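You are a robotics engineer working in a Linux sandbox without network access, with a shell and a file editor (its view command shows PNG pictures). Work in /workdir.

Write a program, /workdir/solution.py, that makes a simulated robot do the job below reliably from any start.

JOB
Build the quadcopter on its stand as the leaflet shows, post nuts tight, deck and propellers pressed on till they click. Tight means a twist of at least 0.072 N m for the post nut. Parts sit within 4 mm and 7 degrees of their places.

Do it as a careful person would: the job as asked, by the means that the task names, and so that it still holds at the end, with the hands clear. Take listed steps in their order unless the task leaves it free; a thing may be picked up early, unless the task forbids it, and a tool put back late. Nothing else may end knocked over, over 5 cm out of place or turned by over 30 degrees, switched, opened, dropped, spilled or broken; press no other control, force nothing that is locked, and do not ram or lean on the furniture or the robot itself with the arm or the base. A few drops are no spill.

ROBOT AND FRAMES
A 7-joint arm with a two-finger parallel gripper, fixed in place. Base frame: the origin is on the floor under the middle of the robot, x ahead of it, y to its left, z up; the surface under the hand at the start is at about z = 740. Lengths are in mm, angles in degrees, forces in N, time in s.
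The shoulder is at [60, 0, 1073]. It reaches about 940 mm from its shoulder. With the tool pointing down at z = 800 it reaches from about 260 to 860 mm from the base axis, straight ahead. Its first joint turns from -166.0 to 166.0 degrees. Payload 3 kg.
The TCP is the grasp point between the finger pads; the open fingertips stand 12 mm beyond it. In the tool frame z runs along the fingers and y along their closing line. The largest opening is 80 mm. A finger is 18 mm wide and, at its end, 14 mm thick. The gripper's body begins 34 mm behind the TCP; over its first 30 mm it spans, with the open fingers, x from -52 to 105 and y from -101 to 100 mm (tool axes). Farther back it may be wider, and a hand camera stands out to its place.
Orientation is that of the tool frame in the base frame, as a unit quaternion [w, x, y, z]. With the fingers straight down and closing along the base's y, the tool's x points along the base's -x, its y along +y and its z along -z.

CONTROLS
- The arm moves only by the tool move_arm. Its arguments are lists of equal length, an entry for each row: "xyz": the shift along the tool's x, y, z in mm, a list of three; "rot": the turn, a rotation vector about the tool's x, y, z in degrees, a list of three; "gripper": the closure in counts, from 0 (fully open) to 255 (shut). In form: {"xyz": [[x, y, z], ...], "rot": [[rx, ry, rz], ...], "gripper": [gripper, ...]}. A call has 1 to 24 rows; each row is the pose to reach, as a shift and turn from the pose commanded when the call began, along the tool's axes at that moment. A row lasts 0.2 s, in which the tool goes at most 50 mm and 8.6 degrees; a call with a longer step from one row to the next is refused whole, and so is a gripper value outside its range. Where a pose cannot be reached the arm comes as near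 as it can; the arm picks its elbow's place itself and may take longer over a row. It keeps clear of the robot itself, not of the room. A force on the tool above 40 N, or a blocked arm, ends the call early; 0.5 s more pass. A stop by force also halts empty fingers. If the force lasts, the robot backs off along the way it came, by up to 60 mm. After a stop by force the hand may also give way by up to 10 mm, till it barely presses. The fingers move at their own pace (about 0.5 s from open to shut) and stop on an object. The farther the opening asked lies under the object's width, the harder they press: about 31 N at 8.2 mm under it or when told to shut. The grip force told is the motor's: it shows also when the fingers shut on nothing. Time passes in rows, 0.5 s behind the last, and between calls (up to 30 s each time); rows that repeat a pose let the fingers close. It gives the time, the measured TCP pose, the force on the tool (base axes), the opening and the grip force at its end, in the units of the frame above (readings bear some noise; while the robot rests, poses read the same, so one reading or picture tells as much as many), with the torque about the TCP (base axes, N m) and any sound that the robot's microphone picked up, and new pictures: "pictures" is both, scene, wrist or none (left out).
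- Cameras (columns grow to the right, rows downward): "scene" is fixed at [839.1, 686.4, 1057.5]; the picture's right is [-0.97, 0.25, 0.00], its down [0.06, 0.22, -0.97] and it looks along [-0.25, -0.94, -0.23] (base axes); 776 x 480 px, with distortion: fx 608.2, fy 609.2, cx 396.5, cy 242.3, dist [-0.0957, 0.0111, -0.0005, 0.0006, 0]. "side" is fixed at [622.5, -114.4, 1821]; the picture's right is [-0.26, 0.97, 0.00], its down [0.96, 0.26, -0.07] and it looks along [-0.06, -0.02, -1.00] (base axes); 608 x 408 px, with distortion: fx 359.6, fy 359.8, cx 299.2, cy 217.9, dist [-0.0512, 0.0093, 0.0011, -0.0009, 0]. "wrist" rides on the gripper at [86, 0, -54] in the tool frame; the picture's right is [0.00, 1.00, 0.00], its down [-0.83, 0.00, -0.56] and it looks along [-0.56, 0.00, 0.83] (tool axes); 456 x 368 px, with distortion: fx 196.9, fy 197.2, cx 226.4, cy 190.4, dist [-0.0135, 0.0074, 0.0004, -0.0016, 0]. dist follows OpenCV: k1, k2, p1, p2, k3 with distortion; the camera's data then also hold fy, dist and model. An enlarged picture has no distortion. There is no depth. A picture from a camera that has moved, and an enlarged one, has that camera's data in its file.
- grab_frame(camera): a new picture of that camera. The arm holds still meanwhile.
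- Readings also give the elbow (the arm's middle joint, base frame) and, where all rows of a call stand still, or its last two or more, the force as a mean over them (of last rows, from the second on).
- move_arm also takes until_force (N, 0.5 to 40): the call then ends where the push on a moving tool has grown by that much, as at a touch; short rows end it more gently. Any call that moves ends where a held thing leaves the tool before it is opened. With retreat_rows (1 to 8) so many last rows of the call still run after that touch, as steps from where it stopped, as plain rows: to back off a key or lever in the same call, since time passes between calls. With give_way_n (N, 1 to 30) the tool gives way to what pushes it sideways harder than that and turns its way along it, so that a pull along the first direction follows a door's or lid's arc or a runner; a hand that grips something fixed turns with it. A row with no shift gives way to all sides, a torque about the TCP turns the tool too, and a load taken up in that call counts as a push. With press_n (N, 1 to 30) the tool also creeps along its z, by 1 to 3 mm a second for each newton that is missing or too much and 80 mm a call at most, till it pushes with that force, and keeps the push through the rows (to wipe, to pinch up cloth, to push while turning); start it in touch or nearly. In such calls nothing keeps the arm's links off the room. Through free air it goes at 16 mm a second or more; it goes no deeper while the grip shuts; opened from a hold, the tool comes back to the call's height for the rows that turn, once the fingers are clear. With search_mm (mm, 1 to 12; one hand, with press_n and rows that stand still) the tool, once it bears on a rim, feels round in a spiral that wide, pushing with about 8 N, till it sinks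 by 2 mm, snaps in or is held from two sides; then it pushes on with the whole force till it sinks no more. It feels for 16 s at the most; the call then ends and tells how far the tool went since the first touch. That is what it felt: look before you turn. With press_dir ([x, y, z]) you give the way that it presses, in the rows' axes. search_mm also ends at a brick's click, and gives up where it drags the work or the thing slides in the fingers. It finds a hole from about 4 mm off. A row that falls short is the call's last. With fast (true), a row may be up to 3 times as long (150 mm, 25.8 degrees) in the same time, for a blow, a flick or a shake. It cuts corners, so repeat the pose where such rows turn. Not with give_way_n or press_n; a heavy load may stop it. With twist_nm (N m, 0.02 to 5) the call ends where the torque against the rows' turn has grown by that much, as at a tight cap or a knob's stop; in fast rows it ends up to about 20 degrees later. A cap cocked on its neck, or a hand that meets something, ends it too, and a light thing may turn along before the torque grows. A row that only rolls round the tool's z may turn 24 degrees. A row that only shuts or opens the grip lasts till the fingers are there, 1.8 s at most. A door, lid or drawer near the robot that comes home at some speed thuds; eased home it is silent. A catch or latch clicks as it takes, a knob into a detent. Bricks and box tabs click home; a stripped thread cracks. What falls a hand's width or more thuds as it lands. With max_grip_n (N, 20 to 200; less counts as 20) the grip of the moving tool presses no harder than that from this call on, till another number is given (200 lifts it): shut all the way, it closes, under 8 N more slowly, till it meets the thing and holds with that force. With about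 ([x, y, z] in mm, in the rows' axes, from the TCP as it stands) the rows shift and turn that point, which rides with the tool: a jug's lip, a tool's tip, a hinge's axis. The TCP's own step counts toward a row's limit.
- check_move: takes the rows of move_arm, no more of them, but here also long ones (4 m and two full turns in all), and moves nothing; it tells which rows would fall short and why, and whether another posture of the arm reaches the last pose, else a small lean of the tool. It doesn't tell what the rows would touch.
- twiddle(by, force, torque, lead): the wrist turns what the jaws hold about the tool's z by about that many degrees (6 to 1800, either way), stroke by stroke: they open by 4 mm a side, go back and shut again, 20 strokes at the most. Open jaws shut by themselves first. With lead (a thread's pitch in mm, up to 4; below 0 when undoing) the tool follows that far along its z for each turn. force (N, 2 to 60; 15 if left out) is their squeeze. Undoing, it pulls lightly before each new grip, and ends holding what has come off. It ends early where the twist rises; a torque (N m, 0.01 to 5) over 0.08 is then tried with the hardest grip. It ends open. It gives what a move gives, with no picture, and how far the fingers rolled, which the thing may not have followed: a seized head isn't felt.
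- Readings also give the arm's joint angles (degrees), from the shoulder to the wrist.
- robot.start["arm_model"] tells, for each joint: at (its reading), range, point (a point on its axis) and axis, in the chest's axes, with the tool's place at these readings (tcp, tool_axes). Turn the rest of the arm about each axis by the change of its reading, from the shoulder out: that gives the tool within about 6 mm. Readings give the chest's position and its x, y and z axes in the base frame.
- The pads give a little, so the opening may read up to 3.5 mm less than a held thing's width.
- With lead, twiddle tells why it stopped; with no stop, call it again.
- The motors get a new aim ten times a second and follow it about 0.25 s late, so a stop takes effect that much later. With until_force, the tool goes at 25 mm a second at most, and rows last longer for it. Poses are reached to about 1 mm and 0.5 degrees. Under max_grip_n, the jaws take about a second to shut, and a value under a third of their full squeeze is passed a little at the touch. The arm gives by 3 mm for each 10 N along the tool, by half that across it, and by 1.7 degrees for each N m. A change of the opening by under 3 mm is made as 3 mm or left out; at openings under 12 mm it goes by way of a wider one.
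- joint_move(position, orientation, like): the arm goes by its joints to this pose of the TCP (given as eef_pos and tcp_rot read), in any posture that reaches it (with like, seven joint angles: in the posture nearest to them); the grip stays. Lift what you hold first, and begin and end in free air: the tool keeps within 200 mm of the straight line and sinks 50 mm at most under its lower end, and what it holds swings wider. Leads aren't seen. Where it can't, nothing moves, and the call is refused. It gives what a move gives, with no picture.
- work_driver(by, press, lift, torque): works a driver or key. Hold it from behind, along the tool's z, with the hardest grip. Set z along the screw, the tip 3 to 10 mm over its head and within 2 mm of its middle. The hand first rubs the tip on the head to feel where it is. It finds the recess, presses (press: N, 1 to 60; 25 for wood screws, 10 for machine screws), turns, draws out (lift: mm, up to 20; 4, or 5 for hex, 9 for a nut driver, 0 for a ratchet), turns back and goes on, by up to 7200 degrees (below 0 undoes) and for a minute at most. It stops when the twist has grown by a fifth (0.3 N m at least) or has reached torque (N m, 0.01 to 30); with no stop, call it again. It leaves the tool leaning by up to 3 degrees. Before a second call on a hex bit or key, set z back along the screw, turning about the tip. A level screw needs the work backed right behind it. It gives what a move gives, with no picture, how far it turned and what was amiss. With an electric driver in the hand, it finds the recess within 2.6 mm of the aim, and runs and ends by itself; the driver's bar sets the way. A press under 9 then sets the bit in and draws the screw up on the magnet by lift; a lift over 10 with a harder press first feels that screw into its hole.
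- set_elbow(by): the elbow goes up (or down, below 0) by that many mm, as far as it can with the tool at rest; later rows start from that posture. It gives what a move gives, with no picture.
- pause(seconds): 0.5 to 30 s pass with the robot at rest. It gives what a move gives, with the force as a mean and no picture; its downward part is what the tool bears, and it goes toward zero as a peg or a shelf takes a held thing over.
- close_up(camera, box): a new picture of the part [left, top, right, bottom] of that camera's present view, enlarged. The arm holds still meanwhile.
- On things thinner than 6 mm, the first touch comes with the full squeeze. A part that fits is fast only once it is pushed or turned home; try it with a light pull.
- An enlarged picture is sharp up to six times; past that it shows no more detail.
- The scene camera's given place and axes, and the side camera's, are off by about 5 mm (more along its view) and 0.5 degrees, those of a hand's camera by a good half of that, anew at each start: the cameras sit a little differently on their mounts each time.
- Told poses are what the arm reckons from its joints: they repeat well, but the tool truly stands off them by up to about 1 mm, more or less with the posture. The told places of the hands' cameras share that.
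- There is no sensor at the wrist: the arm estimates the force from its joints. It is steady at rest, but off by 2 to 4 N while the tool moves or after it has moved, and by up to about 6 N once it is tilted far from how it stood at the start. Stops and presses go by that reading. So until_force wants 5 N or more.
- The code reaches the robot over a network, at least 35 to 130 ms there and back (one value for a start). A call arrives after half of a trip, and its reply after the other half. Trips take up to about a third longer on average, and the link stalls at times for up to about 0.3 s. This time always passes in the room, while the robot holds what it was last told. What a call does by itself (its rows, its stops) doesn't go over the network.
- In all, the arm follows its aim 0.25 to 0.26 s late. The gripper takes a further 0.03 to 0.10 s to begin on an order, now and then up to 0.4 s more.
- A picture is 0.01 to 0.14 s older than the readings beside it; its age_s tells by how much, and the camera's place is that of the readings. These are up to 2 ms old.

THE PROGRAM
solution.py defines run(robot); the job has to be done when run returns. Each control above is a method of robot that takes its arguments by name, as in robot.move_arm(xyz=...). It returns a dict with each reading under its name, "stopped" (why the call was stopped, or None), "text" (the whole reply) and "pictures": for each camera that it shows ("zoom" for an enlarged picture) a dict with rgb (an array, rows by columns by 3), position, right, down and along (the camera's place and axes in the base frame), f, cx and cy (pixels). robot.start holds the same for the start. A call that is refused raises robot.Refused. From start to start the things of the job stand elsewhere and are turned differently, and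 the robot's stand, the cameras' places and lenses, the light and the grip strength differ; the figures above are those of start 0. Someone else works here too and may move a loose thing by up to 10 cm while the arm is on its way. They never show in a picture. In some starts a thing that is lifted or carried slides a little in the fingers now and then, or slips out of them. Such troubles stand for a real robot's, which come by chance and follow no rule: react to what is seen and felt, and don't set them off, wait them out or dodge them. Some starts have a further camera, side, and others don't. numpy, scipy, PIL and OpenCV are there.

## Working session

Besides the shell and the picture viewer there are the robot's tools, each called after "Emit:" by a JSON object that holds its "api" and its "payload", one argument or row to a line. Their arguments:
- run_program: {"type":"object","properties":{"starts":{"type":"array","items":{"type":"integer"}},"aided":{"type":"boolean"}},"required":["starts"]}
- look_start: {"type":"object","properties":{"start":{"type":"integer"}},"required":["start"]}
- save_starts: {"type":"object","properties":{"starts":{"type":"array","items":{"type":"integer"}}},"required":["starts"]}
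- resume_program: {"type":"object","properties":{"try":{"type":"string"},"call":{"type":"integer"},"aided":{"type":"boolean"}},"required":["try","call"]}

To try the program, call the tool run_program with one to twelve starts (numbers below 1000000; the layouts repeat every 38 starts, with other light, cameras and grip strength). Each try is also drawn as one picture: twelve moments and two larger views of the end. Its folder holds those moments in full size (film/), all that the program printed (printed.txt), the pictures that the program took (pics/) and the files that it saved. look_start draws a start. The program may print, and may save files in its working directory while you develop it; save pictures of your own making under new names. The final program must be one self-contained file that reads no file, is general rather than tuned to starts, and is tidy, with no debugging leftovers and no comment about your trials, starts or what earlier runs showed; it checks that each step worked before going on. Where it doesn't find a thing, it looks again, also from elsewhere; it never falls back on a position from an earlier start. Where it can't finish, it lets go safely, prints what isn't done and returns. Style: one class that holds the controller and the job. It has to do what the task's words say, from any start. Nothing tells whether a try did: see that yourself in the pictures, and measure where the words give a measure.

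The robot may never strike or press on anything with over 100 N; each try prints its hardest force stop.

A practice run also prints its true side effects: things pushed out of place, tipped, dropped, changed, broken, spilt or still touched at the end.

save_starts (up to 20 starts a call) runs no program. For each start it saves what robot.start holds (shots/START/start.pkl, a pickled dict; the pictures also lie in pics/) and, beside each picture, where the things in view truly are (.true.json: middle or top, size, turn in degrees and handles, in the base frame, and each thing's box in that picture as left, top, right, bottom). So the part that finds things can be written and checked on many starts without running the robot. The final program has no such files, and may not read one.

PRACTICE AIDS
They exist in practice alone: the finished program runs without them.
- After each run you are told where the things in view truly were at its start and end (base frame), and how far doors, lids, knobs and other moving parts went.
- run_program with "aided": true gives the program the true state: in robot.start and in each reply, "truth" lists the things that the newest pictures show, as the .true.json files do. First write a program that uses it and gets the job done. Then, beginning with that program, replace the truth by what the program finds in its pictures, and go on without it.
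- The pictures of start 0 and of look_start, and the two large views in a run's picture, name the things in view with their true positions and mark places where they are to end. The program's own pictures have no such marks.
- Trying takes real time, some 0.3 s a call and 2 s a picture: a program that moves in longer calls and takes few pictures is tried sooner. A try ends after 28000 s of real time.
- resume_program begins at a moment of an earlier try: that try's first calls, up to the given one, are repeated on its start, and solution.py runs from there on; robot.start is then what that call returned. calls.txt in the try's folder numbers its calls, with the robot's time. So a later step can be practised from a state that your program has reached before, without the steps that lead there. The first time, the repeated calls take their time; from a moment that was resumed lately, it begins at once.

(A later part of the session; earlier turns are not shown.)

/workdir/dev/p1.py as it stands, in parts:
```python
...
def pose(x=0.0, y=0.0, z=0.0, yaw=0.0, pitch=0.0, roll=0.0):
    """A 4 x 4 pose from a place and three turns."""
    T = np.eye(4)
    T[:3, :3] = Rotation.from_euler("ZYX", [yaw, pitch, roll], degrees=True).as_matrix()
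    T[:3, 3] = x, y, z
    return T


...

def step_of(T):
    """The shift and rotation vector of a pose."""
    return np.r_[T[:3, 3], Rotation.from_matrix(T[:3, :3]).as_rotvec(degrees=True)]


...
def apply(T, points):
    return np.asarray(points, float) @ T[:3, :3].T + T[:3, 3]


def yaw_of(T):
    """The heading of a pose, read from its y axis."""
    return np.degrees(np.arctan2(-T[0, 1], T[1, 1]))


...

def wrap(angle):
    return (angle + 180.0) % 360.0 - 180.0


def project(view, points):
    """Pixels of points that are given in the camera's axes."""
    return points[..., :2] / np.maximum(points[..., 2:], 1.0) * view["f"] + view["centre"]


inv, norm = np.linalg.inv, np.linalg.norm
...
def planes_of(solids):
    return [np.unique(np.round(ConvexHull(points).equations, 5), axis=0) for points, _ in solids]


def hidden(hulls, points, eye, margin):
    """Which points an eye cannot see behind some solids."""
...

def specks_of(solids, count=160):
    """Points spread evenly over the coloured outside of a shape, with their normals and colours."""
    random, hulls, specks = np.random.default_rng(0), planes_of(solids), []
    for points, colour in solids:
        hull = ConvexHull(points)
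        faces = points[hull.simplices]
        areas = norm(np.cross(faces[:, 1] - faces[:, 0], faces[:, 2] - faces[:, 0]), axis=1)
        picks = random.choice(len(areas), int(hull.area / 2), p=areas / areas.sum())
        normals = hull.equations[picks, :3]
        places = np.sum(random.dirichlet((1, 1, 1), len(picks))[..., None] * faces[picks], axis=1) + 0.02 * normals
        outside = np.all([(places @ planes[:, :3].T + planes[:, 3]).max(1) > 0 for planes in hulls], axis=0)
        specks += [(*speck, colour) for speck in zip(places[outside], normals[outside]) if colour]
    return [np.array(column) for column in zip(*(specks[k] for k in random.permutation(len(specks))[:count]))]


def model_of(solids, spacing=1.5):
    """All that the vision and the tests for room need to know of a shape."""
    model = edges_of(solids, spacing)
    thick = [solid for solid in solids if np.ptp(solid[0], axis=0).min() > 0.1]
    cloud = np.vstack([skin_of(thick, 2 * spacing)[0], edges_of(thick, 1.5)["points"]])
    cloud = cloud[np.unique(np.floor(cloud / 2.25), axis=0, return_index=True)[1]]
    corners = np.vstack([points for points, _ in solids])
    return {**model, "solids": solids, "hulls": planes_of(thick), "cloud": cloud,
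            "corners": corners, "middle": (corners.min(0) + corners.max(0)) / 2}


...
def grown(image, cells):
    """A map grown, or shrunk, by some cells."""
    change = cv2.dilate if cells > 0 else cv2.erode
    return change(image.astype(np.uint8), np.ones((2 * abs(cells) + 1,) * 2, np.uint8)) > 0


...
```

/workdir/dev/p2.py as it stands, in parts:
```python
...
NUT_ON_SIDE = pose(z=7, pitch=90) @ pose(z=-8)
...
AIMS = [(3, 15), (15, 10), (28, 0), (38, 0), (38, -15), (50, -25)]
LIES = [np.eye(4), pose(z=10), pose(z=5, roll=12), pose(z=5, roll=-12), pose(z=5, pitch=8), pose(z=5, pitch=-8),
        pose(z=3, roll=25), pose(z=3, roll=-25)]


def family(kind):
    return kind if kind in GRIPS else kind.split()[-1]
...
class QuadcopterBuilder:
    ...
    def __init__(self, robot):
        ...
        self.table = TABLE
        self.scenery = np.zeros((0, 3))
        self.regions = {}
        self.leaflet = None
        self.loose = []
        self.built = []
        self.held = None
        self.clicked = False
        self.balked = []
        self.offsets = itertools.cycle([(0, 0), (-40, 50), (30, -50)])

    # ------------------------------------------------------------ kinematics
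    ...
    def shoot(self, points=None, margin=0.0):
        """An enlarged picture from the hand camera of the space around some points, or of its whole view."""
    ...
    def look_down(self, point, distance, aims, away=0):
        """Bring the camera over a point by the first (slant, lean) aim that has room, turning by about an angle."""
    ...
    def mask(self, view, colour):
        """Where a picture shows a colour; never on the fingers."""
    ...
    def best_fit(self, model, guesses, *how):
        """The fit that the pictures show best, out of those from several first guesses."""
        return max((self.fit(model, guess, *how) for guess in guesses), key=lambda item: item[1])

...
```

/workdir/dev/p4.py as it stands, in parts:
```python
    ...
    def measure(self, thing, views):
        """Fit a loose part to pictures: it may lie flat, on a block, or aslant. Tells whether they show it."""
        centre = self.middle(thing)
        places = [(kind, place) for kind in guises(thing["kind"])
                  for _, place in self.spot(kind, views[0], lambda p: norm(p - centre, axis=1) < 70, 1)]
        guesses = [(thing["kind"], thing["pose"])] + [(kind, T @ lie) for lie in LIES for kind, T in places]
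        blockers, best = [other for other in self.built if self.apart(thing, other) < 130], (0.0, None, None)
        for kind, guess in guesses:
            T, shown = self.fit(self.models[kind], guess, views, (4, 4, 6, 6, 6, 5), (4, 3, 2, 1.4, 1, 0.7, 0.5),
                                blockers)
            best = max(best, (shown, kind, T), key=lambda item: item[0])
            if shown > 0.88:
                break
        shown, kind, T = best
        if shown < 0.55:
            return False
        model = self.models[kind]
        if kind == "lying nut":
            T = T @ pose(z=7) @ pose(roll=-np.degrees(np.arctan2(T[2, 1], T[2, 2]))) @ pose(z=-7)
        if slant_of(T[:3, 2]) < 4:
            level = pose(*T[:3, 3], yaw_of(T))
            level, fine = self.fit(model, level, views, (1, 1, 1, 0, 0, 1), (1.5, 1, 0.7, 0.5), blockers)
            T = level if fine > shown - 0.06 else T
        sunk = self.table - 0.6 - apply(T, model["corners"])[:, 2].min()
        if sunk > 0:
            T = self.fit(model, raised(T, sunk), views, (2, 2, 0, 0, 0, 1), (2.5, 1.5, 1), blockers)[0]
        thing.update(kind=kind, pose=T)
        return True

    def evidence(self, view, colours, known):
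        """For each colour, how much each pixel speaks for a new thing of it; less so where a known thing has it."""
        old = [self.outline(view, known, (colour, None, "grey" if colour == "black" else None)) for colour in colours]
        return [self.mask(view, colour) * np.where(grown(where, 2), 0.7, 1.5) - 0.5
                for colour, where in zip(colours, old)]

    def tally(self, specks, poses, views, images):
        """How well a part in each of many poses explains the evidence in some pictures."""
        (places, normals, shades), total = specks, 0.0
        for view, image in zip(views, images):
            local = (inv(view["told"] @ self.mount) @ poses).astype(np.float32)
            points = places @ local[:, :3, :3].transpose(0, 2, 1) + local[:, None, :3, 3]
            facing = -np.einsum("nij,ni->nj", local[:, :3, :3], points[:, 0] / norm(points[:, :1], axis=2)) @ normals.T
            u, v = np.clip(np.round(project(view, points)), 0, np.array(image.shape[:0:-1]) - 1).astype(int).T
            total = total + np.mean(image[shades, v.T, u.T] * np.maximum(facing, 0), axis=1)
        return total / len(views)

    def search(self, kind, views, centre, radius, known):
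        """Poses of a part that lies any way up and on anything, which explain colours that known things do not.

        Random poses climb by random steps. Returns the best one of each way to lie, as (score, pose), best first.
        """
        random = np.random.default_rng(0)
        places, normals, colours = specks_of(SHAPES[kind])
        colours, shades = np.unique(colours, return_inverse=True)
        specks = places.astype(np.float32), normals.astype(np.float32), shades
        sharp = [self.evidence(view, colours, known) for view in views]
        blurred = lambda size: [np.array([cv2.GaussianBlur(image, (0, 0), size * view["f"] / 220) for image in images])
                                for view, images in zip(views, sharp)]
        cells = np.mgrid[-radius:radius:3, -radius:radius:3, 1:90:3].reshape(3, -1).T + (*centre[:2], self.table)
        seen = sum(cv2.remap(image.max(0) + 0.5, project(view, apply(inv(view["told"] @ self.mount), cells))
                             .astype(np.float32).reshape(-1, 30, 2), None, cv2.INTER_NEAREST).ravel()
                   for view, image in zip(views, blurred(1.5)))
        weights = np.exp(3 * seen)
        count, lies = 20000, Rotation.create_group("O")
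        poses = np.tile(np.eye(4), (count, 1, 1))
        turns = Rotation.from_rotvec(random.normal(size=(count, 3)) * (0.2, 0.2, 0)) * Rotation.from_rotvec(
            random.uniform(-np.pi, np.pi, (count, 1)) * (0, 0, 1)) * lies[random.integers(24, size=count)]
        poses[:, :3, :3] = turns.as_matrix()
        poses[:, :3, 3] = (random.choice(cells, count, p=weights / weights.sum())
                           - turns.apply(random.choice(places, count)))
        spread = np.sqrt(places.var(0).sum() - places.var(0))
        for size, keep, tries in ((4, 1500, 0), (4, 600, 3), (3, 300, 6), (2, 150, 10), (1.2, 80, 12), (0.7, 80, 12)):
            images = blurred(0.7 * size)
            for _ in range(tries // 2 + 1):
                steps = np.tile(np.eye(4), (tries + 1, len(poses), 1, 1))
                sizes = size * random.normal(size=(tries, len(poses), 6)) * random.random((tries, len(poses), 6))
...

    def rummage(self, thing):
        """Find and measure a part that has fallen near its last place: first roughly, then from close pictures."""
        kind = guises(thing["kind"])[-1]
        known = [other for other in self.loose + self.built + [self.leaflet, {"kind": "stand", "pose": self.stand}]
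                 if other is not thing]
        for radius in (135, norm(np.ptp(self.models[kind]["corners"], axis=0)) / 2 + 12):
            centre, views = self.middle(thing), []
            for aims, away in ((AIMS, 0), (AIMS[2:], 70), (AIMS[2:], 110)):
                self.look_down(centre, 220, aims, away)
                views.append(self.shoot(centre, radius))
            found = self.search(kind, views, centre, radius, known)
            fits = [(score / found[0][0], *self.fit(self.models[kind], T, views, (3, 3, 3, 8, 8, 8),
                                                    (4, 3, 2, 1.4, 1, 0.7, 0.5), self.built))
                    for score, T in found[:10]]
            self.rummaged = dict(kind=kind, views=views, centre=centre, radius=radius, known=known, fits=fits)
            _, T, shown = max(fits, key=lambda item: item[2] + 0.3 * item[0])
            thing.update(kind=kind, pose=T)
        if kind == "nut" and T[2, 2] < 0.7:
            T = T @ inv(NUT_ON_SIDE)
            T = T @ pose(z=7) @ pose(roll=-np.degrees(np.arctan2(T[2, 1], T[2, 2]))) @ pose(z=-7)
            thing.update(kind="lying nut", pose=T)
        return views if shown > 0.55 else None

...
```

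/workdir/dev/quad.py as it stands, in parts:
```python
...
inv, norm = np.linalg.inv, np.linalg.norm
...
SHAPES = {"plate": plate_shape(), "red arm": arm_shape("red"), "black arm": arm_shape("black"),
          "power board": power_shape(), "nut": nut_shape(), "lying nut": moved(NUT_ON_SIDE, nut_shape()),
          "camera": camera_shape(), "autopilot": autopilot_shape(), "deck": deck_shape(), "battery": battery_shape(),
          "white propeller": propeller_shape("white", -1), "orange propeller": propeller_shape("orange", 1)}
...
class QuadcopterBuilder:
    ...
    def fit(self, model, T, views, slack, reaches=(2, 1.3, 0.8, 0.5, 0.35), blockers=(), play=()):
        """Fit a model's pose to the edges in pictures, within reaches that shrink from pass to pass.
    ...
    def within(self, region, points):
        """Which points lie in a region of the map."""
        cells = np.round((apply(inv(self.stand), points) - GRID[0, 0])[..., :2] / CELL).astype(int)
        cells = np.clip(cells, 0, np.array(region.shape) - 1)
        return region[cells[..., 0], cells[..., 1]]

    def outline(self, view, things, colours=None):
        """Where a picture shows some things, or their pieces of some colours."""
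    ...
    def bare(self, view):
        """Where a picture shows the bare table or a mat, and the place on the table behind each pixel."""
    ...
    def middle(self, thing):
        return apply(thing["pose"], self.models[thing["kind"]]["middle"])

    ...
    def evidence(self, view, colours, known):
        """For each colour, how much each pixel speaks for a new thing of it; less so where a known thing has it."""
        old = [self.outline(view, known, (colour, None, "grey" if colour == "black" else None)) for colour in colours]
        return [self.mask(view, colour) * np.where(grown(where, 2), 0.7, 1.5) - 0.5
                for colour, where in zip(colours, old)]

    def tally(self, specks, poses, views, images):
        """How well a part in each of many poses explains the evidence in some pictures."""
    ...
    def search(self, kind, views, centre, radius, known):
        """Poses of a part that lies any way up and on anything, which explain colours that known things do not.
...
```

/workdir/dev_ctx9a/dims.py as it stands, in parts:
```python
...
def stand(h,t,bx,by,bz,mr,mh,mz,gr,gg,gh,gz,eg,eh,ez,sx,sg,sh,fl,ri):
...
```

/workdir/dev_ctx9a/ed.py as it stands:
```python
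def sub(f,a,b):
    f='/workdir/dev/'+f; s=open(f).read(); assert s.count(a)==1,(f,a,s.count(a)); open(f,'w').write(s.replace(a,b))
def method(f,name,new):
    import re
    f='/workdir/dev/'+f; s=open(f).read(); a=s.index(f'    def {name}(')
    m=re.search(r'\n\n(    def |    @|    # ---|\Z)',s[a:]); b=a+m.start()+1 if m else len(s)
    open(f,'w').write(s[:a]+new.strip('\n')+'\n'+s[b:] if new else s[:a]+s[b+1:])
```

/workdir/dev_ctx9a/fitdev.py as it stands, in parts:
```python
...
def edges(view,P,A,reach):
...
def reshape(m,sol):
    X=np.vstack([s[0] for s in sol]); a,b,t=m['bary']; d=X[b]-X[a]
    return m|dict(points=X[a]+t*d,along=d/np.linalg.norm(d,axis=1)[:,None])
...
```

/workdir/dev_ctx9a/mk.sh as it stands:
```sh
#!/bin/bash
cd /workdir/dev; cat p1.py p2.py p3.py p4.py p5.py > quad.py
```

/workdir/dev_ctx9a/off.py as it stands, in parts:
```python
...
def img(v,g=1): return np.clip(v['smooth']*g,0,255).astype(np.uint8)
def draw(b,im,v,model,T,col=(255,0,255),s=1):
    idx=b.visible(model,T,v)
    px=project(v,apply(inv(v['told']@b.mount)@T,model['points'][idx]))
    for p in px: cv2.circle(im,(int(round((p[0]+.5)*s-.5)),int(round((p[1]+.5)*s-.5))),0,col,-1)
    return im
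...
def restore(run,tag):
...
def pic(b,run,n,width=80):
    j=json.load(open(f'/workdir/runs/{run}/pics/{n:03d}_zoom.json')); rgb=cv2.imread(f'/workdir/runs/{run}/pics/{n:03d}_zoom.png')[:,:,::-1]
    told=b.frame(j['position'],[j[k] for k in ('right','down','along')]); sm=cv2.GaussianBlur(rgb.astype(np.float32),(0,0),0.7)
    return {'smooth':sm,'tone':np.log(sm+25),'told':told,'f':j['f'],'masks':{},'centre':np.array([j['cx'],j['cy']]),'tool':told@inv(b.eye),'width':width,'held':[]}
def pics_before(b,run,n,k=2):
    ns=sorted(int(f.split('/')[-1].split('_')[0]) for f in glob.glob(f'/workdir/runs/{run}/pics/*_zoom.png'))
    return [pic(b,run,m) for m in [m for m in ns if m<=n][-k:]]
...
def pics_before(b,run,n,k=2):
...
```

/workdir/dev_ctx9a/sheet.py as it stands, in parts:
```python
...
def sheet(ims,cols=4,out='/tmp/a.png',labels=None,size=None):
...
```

```bash
cd /workdir; cat > /tmp/s1.py <<'E'
from off import *
import time
np.set_printoptions(precision=2,suppress=True,linewidth=200)
run='026_start84'; b=restore(run,'back204')
print([ (t['kind']) for t in b.built], b.loose[-1]['kind'], apply(inv(b.stand),b.middle(b.loose[-1])))
print(open(f'/workdir/runs/{run}/calls.txt').read().split('\n')[200:216].__repr__()[:1800])
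ims=[img(pic(b,run,n)) for n in (205,208,211,212,213)]
sheet(ims,3)
E
dev/py /tmp/s1.py; ls runs/026_start84/pics | sed -n 150,215p | tr '\n' ' ' | cut -c1-900
```

```text
['plate', 'red arm'] red arm [ 47.95 -48.74  15.42]
['201 261.8 s close_up', '202 263.1 s move_arm', '203 267.4 s joint_move', '204 268.8 s move_arm', '205 269.5 s move_arm', '206 271.1 s move_arm', '207 272.8 s joint_move', '208 274.3 s pause', '209 274.4 s close_up', '210 274.4 s close_up', '211 274.5 s close_up', '212 276.1 s joint_move', '213 277.6 s pause', '214 277.6 s close_up', '215 278.6 s move_arm', '216 280.8 s joint_move']
274_zoom.png 275_zoom.json 275_zoom.png 279_zoom.json 279_zoom.png 280_zoom.json 280_zoom.png 284_zoom.json 284_zoom.png 285_zoom.json 285_zoom.png 289_zoom.json 289_zoom.png 290_zoom.json 290_zoom.png 293_zoom.json 293_zoom.png 294_zoom.json 294_zoom.png 297_zoom.json 297_zoom.png 298_zoom.json 298_zoom.png 301_zoom.json 301_zoom.png 302_zoom.json 302_zoom.png 306_zoom.json 306_zoom.png 307_zoom.json 307_zoom.png 310_zoom.json 310_zoom.png 311_zoom.json 311_zoom.png 314_zoom.json 314_zoom.png 315_zoom.json 315_zoom.png 318_zoom.json 318_zoom.png 319_zoom.json 319_zoom.png 322_zoom.json 322_zoom.png 323_zoom.json 323_zoom.png 328_zoom.json 328_zoom.png 329_zoom.json 329_zoom.png 334_zoom.json 334_zoom.png 335_zoom.json 335_zoom.png 338_zoom.json 338_zoom.png 339_zoom.json 339_zoom.png 344_zoom.json 344_zoom.png 345_zoom.json 345_zoom.png 348_zoom.json 348_zoom.png 349_zoom.json 
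```

View /tmp/a.png

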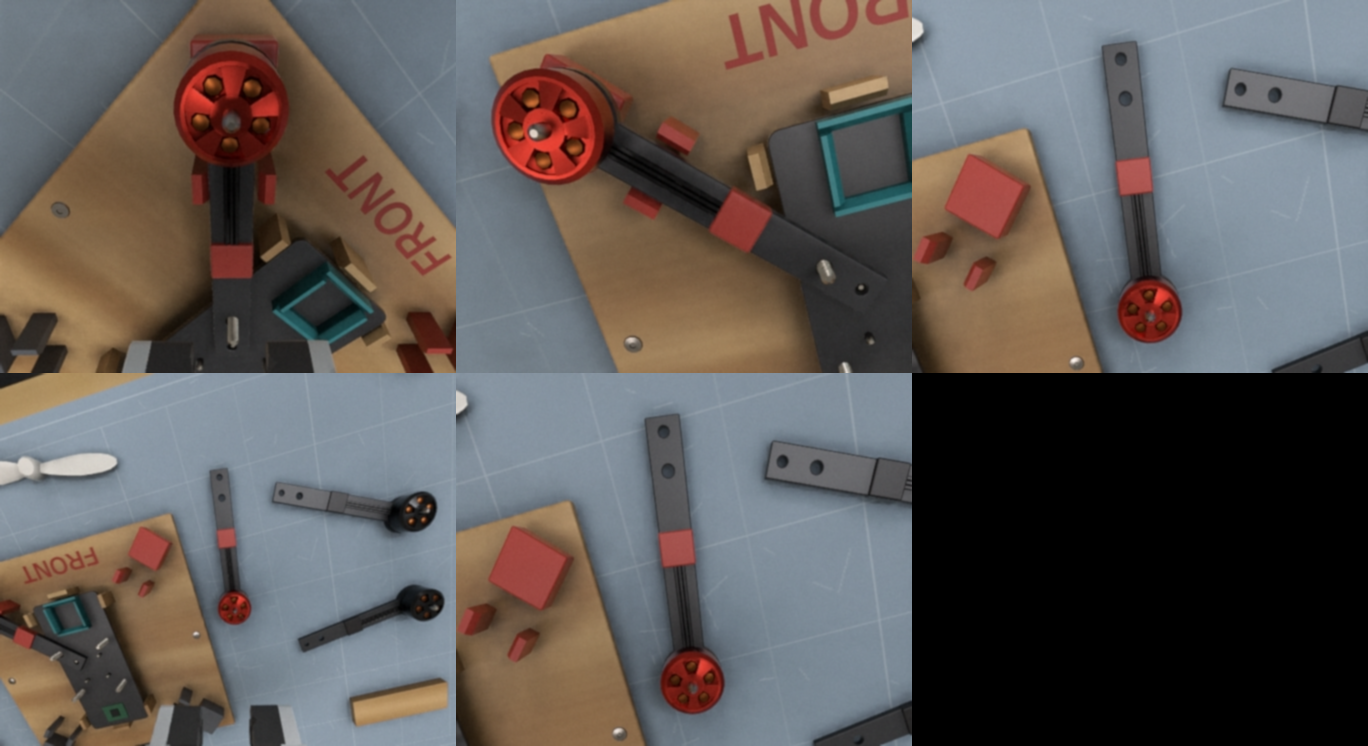

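```bash
cd /workdir; cat > /tmp/s1.py <<'E'
from off import *
run='026_start84'; b=restore(run,'back204')
vs=pics_before(b,run,224,6)
sheet([img(v) for v in vs],3)
E
dev/py /tmp/s1.py; grep -n "SETBACK" runs/026_start84/log.txt | head -3;  grep -n "SETBACK" runs/026_start62/log.txt | head -3; sed -n 195,226p runs/026_start84/calls.txt | tr '\n' ';'
```

```text
31:[134 t179] SETBACK the red arm has moved
51:[204 t269] SETBACK the red arm slipped out of the fingers
54:[214 t278] SETBACK the red arm does not look as it should
13:[80 t114] SETBACK the plate slipped out of the fingers
20:[107 t149] SETBACK the plate slipped out of the fingers
25:[127 t175] SETBACK the fingers met something beside the plate
195 250.3 s move_arm;196 251.1 s move_arm;197 256.5 s move_arm;198 258.8 s move_arm;199 260.2 s move_arm;200 261.7 s pause;201 261.8 s close_up;202 263.1 s move_arm;203 267.4 s joint_move;204 268.8 s move_arm;205 269.5 s move_arm;206 271.1 s move_arm;207 272.8 s joint_move;208 274.3 s pause;209 274.4 s close_up;210 274.4 s close_up;211 274.5 s close_up;212 276.1 s joint_move;213 277.6 s pause;214 277.6 s close_up;215 278.6 s move_arm;216 280.8 s joint_move;217 282.6 s joint_move;218 284.1 s pause;219 284.1 s close_up;220 284.2 s close_up;221 285.7 s joint_move;222 287.3 s joint_move;223 288.8 s pause;224 288.8 s close_up;225 288.9 s close_up;226 290.9 s joint_move;
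```

View /tmp/a.png

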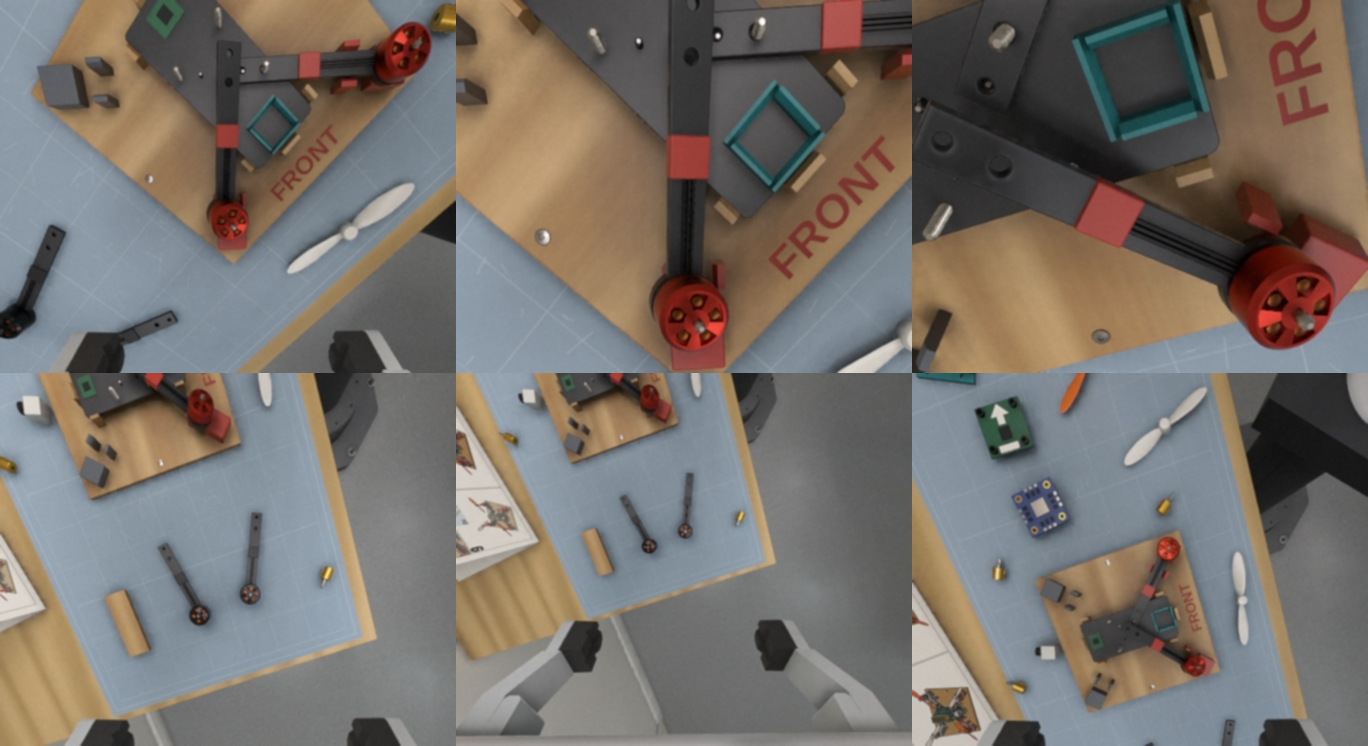

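```bash
cd /workdir; cat > /tmp/s2.py <<'E'
from off import *
import time
np.set_printoptions(precision=2,suppress=True,linewidth=200)
run='026_start84'; b=restore(run,'back204')
vs=pics_before(b,run,224,6); vs=[vs[0],vs[2],vs[5]]
t=b.loose[-1]
known=[o for o in b.loose+b.built+[b.leaflet,{'kind':'stand','pose':b.stand}] if o is not t]
t0=time.time(); found=b.search('red arm',vs,b.middle(t),135,known); print(time.time()-t0)
fits=[]
for sc,T in found[:10]:
    T2,sh=b.fit(b.models['red arm'],T,vs,(3,3,3,8,8,8),(4,3,2,1.4,1,.7,.5),b.built)
    L=inv(b.stand)@T2; print(round(sc,3),round(sh,2),L[:3,3],L[2,:3],round(yaw_of(L))); fits.append((sh+.3*sc/found[0][0],T2))
T=max(fits,key=lambda x:x[0])[1]
sheet([draw(b,img(v).copy(),v,b.models['red arm'],T,(0,255,0)) for v in vs],3)
E
dev/py /tmp/s2.py; grep -n "SETBACK" runs/026_start62/log.txt | sed -n 4,9p
```

```text
1.8042433261871338
0.14 0.47 [ 26.53 -25.56  41.44] [-0.47 -0.06  0.88] -51
0.131 0.44 [ 24.94 -28.86  36.19] [-0.28 -0.82  0.49] -28
0.12 0.01 [216.91 -34.43  90.48] [ 0.32 -0.3  -0.9 ] 143
0.114 0.09 [222.99 -61.6  120.74] [-0.71  0.1  -0.7 ] -22
0.114 0.04 [217.64 -58.12 127.67] [-0.7   0.11 -0.71] -30
0.11 0.04 [239.57 -39.11 130.45] [-0.81 -0.13 -0.57] 5
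0.11 0.02 [206.61  -2.12 131.46] [-0.64 -0.29 -0.71] 41
0.104 0.03 [199.64 -36.72 106.29] [ 0.68  0.1  -0.73] -180
0.073 0.01 [244.68 -35.91 144.19] [-0.74 -0.12  0.66] -174
0.073 0.05 [231.67 -47.81 122.91] [-0.81  0.05  0.58] 170
88:[348 t471] SETBACK the black arm slipped out of the fingers
91:[360 t484] SETBACK the black arm does not look as it should
96:[399 t528] SETBACK the black arm does not look as it should
101:[436 t576] SETBACK the black arm does not look as it should
106:[472 t613] SETBACK the black arm does not look as it should
111:[506 t647] SETBACK the black arm does not look as it should
```

View /tmp/a.png

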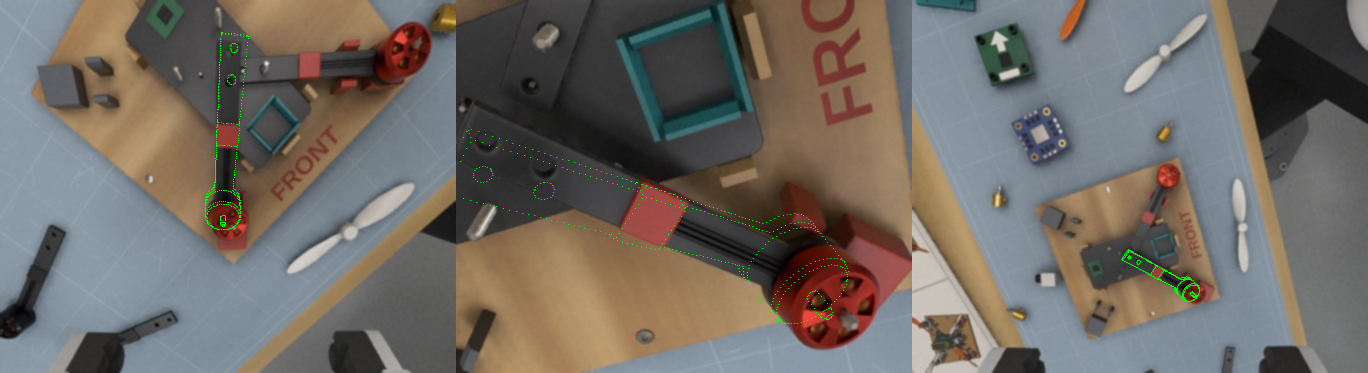

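```bash
cd /workdir; cat > /tmp/s2.py <<'E'
from off import *
import time
np.set_printoptions(precision=2,suppress=True,linewidth=200)
run='026_start84'; b=restore(run,'back204')
vs=pics_before(b,run,224,6); vs=[vs[0],vs[2],vs[5]]
t=b.loose[-1]
known=[o for o in b.loose+b.built+[b.leaflet,{'kind':'stand','pose':b.stand}] if o is not t]
m=b.models['red arm']
G=[b.stand@pose(29+dx,-28+dy,z,-50,p) for z in (26,30,34) for p in (0,-6,6) for dx in (-3,3) for dy in (-3,3)]
T,sh=b.best_fit(m,G,vs,(3,3,3,8,8,8),(4,3,2,1.4,1,.7,.5),b.built); L=inv(b.stand)@T; print(sh,L[:3,3],L[2,:3],yaw_of(L))
places,normals,colours=specks_of(SHAPES['red arm']); colours,shades=np.unique(colours,return_inverse=True)
ev=[np.array(b.evidence(v,colours,known)) for v in vs]
print(b.tally((places.astype(np.float32),normals.astype(np.float32),shades),T[None],vs,ev))
ims=[draw(b,img(v).copy(),v,m,T,(0,255,0)) for v in vs]
for e in ev: ims.append((np.dstack([e[1],e[0],e[0]])*160+90).clip(0,255).astype(np.uint8))
sheet(ims,3)
E
dev/py /tmp/s2.py
```

```text
0.7001159123302148 [ 26.79 -28.06  35.62] [-0.15 -0.19  0.97] -47.81879711663885
[0.12]
```

View /tmp/a.png

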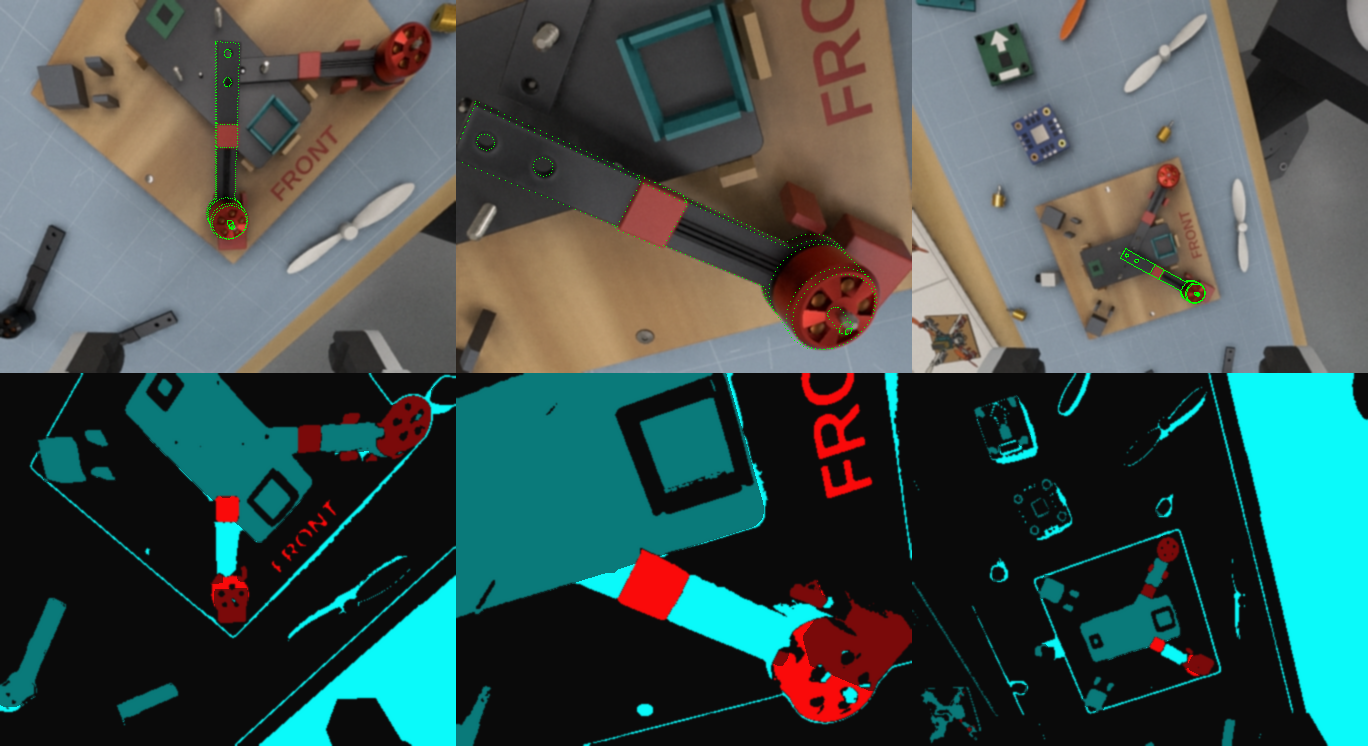

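```bash
cd /workdir; cat > /tmp/e1.py <<'E'
from ed import *
import re
s=open('/workdir/dev/p1.py').read()
a=s.index('def specks_of'); b=s.index('def model_of')
s=s[:a]+'''def specks_of(solids, count=160):
    """Points spread evenly over the coloured outside of a shape, and how much of each shows along many sights."""
    random, hulls, rows = np.random.default_rng(0), planes_of(solids), []
    for points, colour in solids:
        hull = ConvexHull(points)
        faces = points[hull.simplices]
        areas = norm(np.cross(faces[:, 1] - faces[:, 0], faces[:, 2] - faces[:, 0]), axis=1)
        picks = random.choice(len(areas), int(hull.area / 2), p=areas / areas.sum())
        normals = hull.equations[picks, :3]
        places = np.sum(random.dirichlet((1, 1, 1), len(picks))[..., None] * faces[picks], axis=1) + 0.02 * normals
        outside = np.all([(places @ planes[:, :3].T + planes[:, 3]).max(1) > 0 for planes in hulls], axis=0)
        rows += [(*speck, colour) for speck in zip(places[outside], normals[outside]) if colour]
    places, normals, colours = (np.array(column) for column in zip(*(rows[k] for k in random.permutation(len(rows))[:count])))
    colours, shades = np.unique(colours, return_inverse=True)
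    heights, turns = np.linspace(-1, 1, 400), 2.4 * np.arange(400)
    sights = np.c_[np.c_[np.cos(turns), np.sin(turns)] * np.sqrt(1 - heights ** 2)[:, None], heights]
    shown = [np.maximum(-normals @ sight, 0) * ~hidden(hulls, places, -1e4 * sight, 0) for sight in sights]
    return {"places": places.astype(np.float32), "colours": colours, "shades": shades,
            "sights": sights.astype(np.float32), "shown": np.array(shown, np.float32)}


'''+s[b:]
a=s.index('def step_of')
s=s[:a]+'''def poses_of(turns, places):
    """Many poses at once, from their rotations and places."""
    poses = np.tile(np.eye(4), (len(places), 1, 1))
    poses[:, :3, :3], poses[:, :3, 3] = turns.as_matrix(), places
    return poses


def jolted(poses, points, size, copies, random):
    """Poses of some points, followed by copies in which those are moved at random by up to about a size."""
    count, spread = copies * len(poses), np.sqrt(points.var(0).sum() - points.var(0))
    sizes = size * random.normal(size=(count, 6)) * random.random((count, 6))
    turns, pivots = Rotation.from_rotvec(1.5 * sizes[:, 3:] / spread), random.choice(points, count)
    steps = poses_of(turns, sizes[:, :3] + pivots - turns.apply(pivots))
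    return np.vstack([poses, np.tile(poses, (copies, 1, 1)) @ steps])


'''+s[a:]
open('/workdir/dev/p1.py','w').write(s)

method('p4.py','evidence','''
    def evidence(self, view, colours, known):
        """For each colour, how much each pixel speaks for a new thing of it; less so on a known thing or the floor."""
        floor = ~self.within(grown(self.regions["table"], -1), self.bare(view)[1])
        old = [self.outline(view, known, (colour, None, "grey" if colour == "black" else None)) for colour in colours]
        return np.array([self.mask(view, colour) * np.where(grown(where | floor, 2), 0.7, 1.5) - 0.5
                         for colour, where in zip(colours, old)], np.float32)
''')
method('p4.py','tally','''
    def tally(self, specks, poses, views, images):
        """How well a part in each of many poses explains the evidence in some pictures."""
        total = 0.0
        for view, image in zip(views, images):
            local = (inv(view["told"] @ self.mount) @ poses).astype(np.float32)
            points = specks["places"] @ local[:, :3, :3].transpose(0, 2, 1) + local[:, None, :3, 3]
            sights = (np.einsum("nij,ni->nj", local[:, :3, :3], points.mean(1)) @ specks["sights"].T).argmax(1)
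            pixels = np.clip(np.round(project(view, points)), 0, np.array(image.shape[:0:-1]) - 1).astype(int)
            total += np.mean(image[specks["shades"], pixels[..., 1], pixels[..., 0]] * specks["shown"][sights], axis=1)
        return total / len(views)

    def scatter(self, specks, views, images, centre, radius, count=20000):
        """Random poses of a part, about flat on any of its sides, that touch the space which the evidence points to."""
        cells = np.mgrid[-radius:radius:3, -radius:radius:3, 1:90:3].reshape(3, -1, 30).T + (*centre[:2], self.table)
        pixels = [project(view, apply(inv(view["told"] @ self.mount), cells)).astype(np.float32) for view in views]
        weights = np.exp(3 * sum(cv2.remap(image.max(0) + 0.5, where, None, cv2.INTER_NEAREST)
                                 for image, where in zip(images, pixels)).ravel().astype(float))
        angles = self.random.normal(size=(count, 3)) * (0.2, 0.2, 9)
        turns = Rotation.from_euler("xyz", angles) * WAYS_UP[self.random.integers(len(WAYS_UP), size=count)]
        spots = self.random.choice(cells.reshape(-1, 3), count, p=weights / weights.sum())
        return poses_of(turns, spots - turns.apply(self.random.choice(specks["places"], count)))

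    def climb(self, specks, views, evidence, centre, radius):
        """Let random poses of a part climb by random steps. Returns the best one of each way to lie, best first."""
        poses = None
        for size, keep, copies in ((4, 1500, 0), (4, 600, 3), (3, 300, 6), (2, 150, 10), (1.2, 80, 12), (0.7, 80, 12)):
            images = [np.array([cv2.GaussianBlur(image, (0, 0), size * view["f"] / 320) for image in sharp])
                      for view, sharp in zip(views, evidence)]
            if poses is None:
                poses = self.scatter(specks, views, images, centre, radius)
            for _ in range(copies // 2 + 1):
                tries = jolted(poses, specks["places"], size, copies, self.random) if copies else poses
                tries[:, 2, 3] = np.maximum(tries[:, 2, 3], self.table - (tries[:, 2, :3] @ specks["places"].T).min(1))
                scores = self.tally(specks, tries, views, images).reshape(copies + 1, -1)
                poses = tries[scores.argmax(0) * len(poses) + np.arange(len(poses))]
            poses = poses[np.argsort(-scores.max(0))]
            ways = np.einsum("nij,kij->nk", poses[:, :3, :3], WAYS_UP.as_matrix()).argmax(1)
            firsts = np.sort(np.unique(ways, return_index=True)[1])
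            best, poses = poses[firsts], poses[np.union1d(np.arange(keep), firsts)]
        return best
''')
method('p4.py','search','''
    def search(self, thing, views, radius):
        """Find a part that lies any way up and on anything, by colours that known things do not explain and by edges.

        Returns its pose, and the share of its edges that the pictures show there.
        """
        model, specks = self.models[thing["kind"]], specks_of(SHAPES[thing["kind"]])
        known = [other for other in self.loose + self.built + [self.leaflet, {"kind": "stand", "pose": self.stand}]
                 if other is not thing]
        evidence = [self.evidence(view, specks["colours"], known) for view in views]
        guesses = self.climb(specks, views, evidence, self.middle(thing), radius)[:10]
        top, fits = max(self.tally(specks, guesses, views, evidence).max(), 0.03), []
        guesses = [thing["pose"], *guesses]
        for size, keep in ((9, 4), (7, 2), (4, 1), (0, 1)):
            for guess in guesses:
                T, shown = self.fit(model, guess, views, (3, 3, 3, 8, 8, 8), (4, 3, 2, 1.4, 1, 0.7, 0.5), self.built)
                colour = self.tally(specks, T[None], views, evidence)[0] / top
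                fits.append((shown + 0.3 * colour, T, shown * (colour > 0.5)))
            fits.sort(key=lambda item: -item[0])
            guesses = jolted(np.array([T for _, T, _ in fits[:keep]]), specks["places"], size, 20 // keep, self.random)[keep:]
        return fits[0][1:]
''')
method('p4.py','rummage','''
    def rummage(self, thing):
        """Find and measure a part that has fallen near its last place: first roughly, then from close pictures."""
        if thing["kind"] == "lying nut":
            thing.update(kind="nut", pose=thing["pose"] @ NUT_ON_SIDE)
        for radius in (135, norm(np.ptp(self.models[thing["kind"]]["corners"], axis=0)) / 2 + 12):
            centre, views = self.middle(thing), []
            for aims, away in ((AIMS, 0), (AIMS[2:], 70), (AIMS[2:], 110)):
                self.look_down(centre, 220, aims, away)
                views.append(self.shoot(centre, radius))
            thing["pose"], shown = self.search(thing, views, radius)
        if thing["kind"] == "nut" and thing["pose"][2, 2] < 0.7:
            thing.update(kind="lying nut", pose=unrolled(thing["pose"] @ inv(NUT_ON_SIDE)))
        return views if shown > 0.55 else None
''')
sub('p4.py','''            T = T @ pose(z=7) @ pose(roll=-np.degrees(np.arctan2(T[2, 1], T[2, 2]))) @ pose(z=-7)
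''','''            T = unrolled(T)
''')
sub('p1.py','''def wrap(angle):''','''def unrolled(T):
    """The pose of a nut that lies on its side, rolled about its own axis until z is uppermost."""
    return T @ pose(z=7) @ pose(roll=-np.degrees(np.arctan2(T[2, 1], T[2, 2]))) @ pose(z=-7)


def wrap(angle):''')
sub('p2.py','''        pose(z=3, roll=25), pose(z=3, roll=-25)]
''','''        pose(z=3, roll=25), pose(z=3, roll=-25)]
# The turns that lay a part on each of its six sides, in four headings.
WAYS_UP = Rotation.create_group("O")
''')
sub('p2.py','''        self.balked = []
''','''        self.balked = []
        self.random = np.random.default_rng(0)
''')
E
dev/py /tmp/e1.py; dev/mk.sh; cat > /tmp/s2.py <<'E'
from off import *
import time
np.set_printoptions(precision=2,suppress=True,linewidth=200)
ims=[]
for run,tag,n,pick in (('026_start84','back204',224,(0,2,5)),('026_start62','back348',370,None)):
    b=restore(run,tag)
    vs=pics_before(b,run,n,6)
    vs=[vs[k] for k in pick or (0,1,2)]
    t=b.loose[-1]
    t0=time.time(); T,sh=b.search(t,vs,135); L=inv(b.stand)@T; print(round(time.time()-t0,1),sh,L[:3,3],L[2,:3],yaw_of(L))
    ims+=[draw(b,img(v).copy(),v,b.models[t['kind']],T,(0,255,0)) for v in vs]
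sheet(ims,3)
E
dev/py /tmp/s2.py; sed -n 348,372p runs/026_start62/calls.txt | tr '\n' ';'
```

```text
3.9 0.7348368736434805 [ 27.19 -28.67  35.56] [-0.15 -0.22  0.96] -47.44698208214601
4.1 0.4872035769702451 [ -58.88 -129.28   14.48] [ 0.03 -0.66 -0.75] 50.16528425157465
348 470.9 s move_arm;349 471.9 s move_arm;350 473.5 s move_arm;351 475.6 s joint_move;352 477.2 s joint_move;353 478.8 s pause;354 478.9 s close_up;355 479.0 s close_up;356 479.1 s close_up;357 480.8 s joint_move;358 482.5 s joint_move;359 484.1 s pause;360 484.2 s close_up;361 485.2 s move_arm;362 487.4 s joint_move;363 489.0 s joint_move;364 490.6 s pause;365 490.7 s close_up;366 490.9 s close_up;367 492.7 s joint_move;368 494.5 s joint_move;369 496.1 s pause;370 496.2 s close_up;371 496.3 s close_up;372 497.9 s joint_move;
```

View /tmp/a.png

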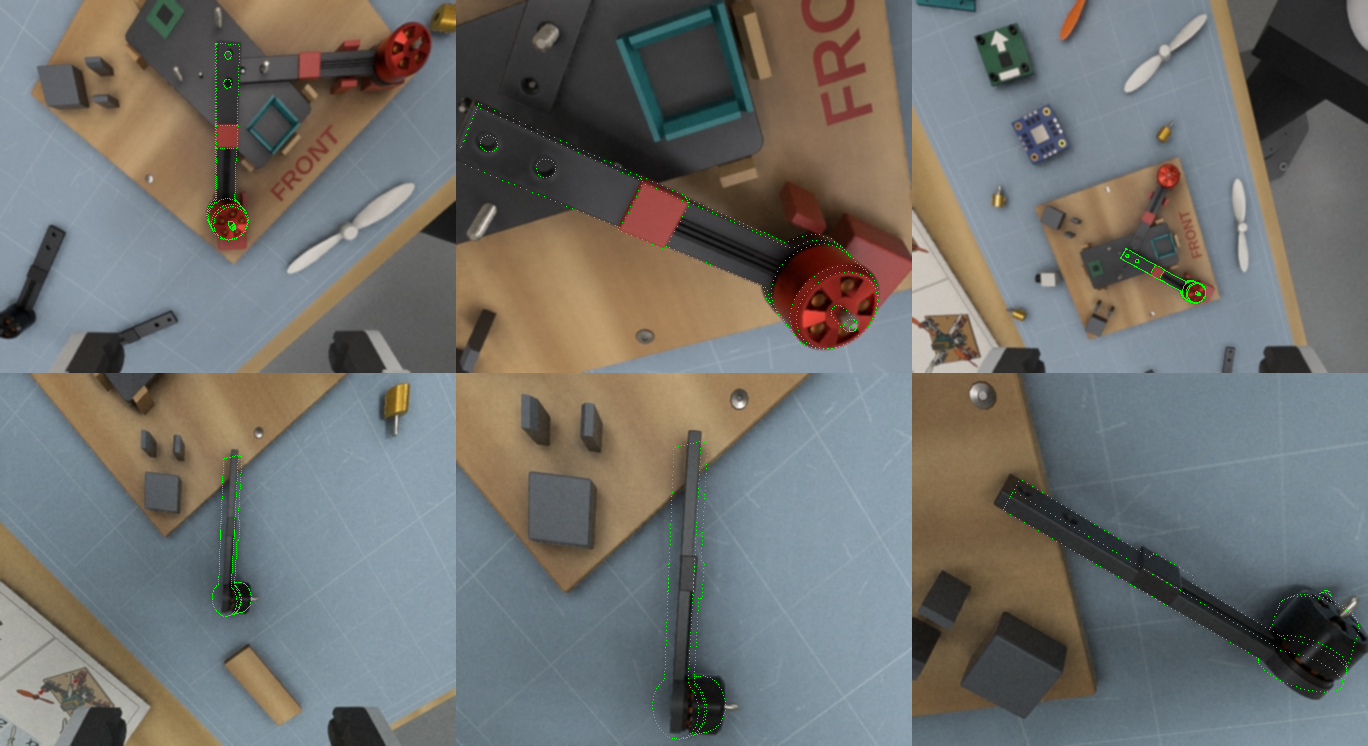

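```bash
cd /workdir; cat > /tmp/s3.py <<'E'
from off import *
import time
np.set_printoptions(precision=2,suppress=True,linewidth=200)
run='026_start62'; b=restore(run,'back348'); vs=pics_before(b,run,370,6)[:3]; t=b.loose[-1]
sp=specks_of(SHAPES[t['kind']]); m=b.models[t['kind']]
known=[o for o in b.loose+b.built+[b.leaflet,{'kind':'stand','pose':b.stand}] if o is not t]
ev=[b.evidence(v,sp['colours'],known) for v in vs]
G=b.climb(sp,vs,ev,b.middle(t),135)
for g in G[:12]:
    T,sh=b.fit(m,g,vs,(3,3,3,8,8,8),(4,3,2,1.4,1,.7,.5),b.built); L=inv(b.stand)@g
    print(b.tally(sp,g[None],vs,ev),L[:3,3],L[2,:3],round(sh,2),b.tally(sp,T[None],vs,ev),T[2,:3])
sheet([(np.dstack([e[0]]*3)*160+90).clip(0,255).astype(np.uint8) for e in ev],3)
E
dev/py /tmp/s3.py
```

```text
[0.26] [ -55.74 -127.56   15.73] [ 0.16 -0.49 -0.86] 0.41 [0.26] [ 0.19 -0.66 -0.73]
[0.25] [ -55.14 -127.4    18.3 ] [ 0.09 -0.75 -0.66] 0.46 [0.2] [ 0.03 -0.86 -0.51]
[0.24] [ -74.91 -149.58   13.47] [ 0.19 -0.09 -0.98] 0.3 [0.23] [ 0.12  0.16 -0.98]
[0.16] [ -74.81 -156.36   12.2 ] [-0.12 -0.65  0.75] 0.3 [0.15] [-0.05 -0.69  0.72]
[0.15] [ -58.14 -132.55   48.8 ] [-0.72 -0.19  0.67] 0.4 [0.13] [-0.72 -0.14  0.68]
[0.14] [ -70.15 -140.1    64.82] [-0.8  -0.55 -0.24] 0.38 [0.13] [-0.79 -0.53 -0.29]
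[0.13] [ -76.07 -150.2    65.49] [-0.85 -0.37 -0.37] 0.38 [0.11] [-0.84 -0.41 -0.35]
[0.12] [ -72.74 -120.81   15.73] [ 0.13  0.8  -0.59] 0.3 [0.12] [ 0.08  0.83 -0.56]
[0.11] [ -83.65 -176.14   67.98] [-0.99 -0.13  0.06] 0.33 [0.1] [-0.99 -0.12  0.06]
[0.1] [ -80.32 -197.62   29.28] [-0.37  0.79  0.49] 0.21 [0.09] [-0.36  0.79  0.49]
[0.09] [ -64.16 -138.05   44.85] [ 0.9  -0.17 -0.4 ] 0.31 [0.09] [ 0.9  -0.13 -0.42]
[0.08] [ -73.09 -204.69   44.25] [-0.49 -0.83 -0.26] 0.26 [0.06] [-0.5  -0.83 -0.25]
```

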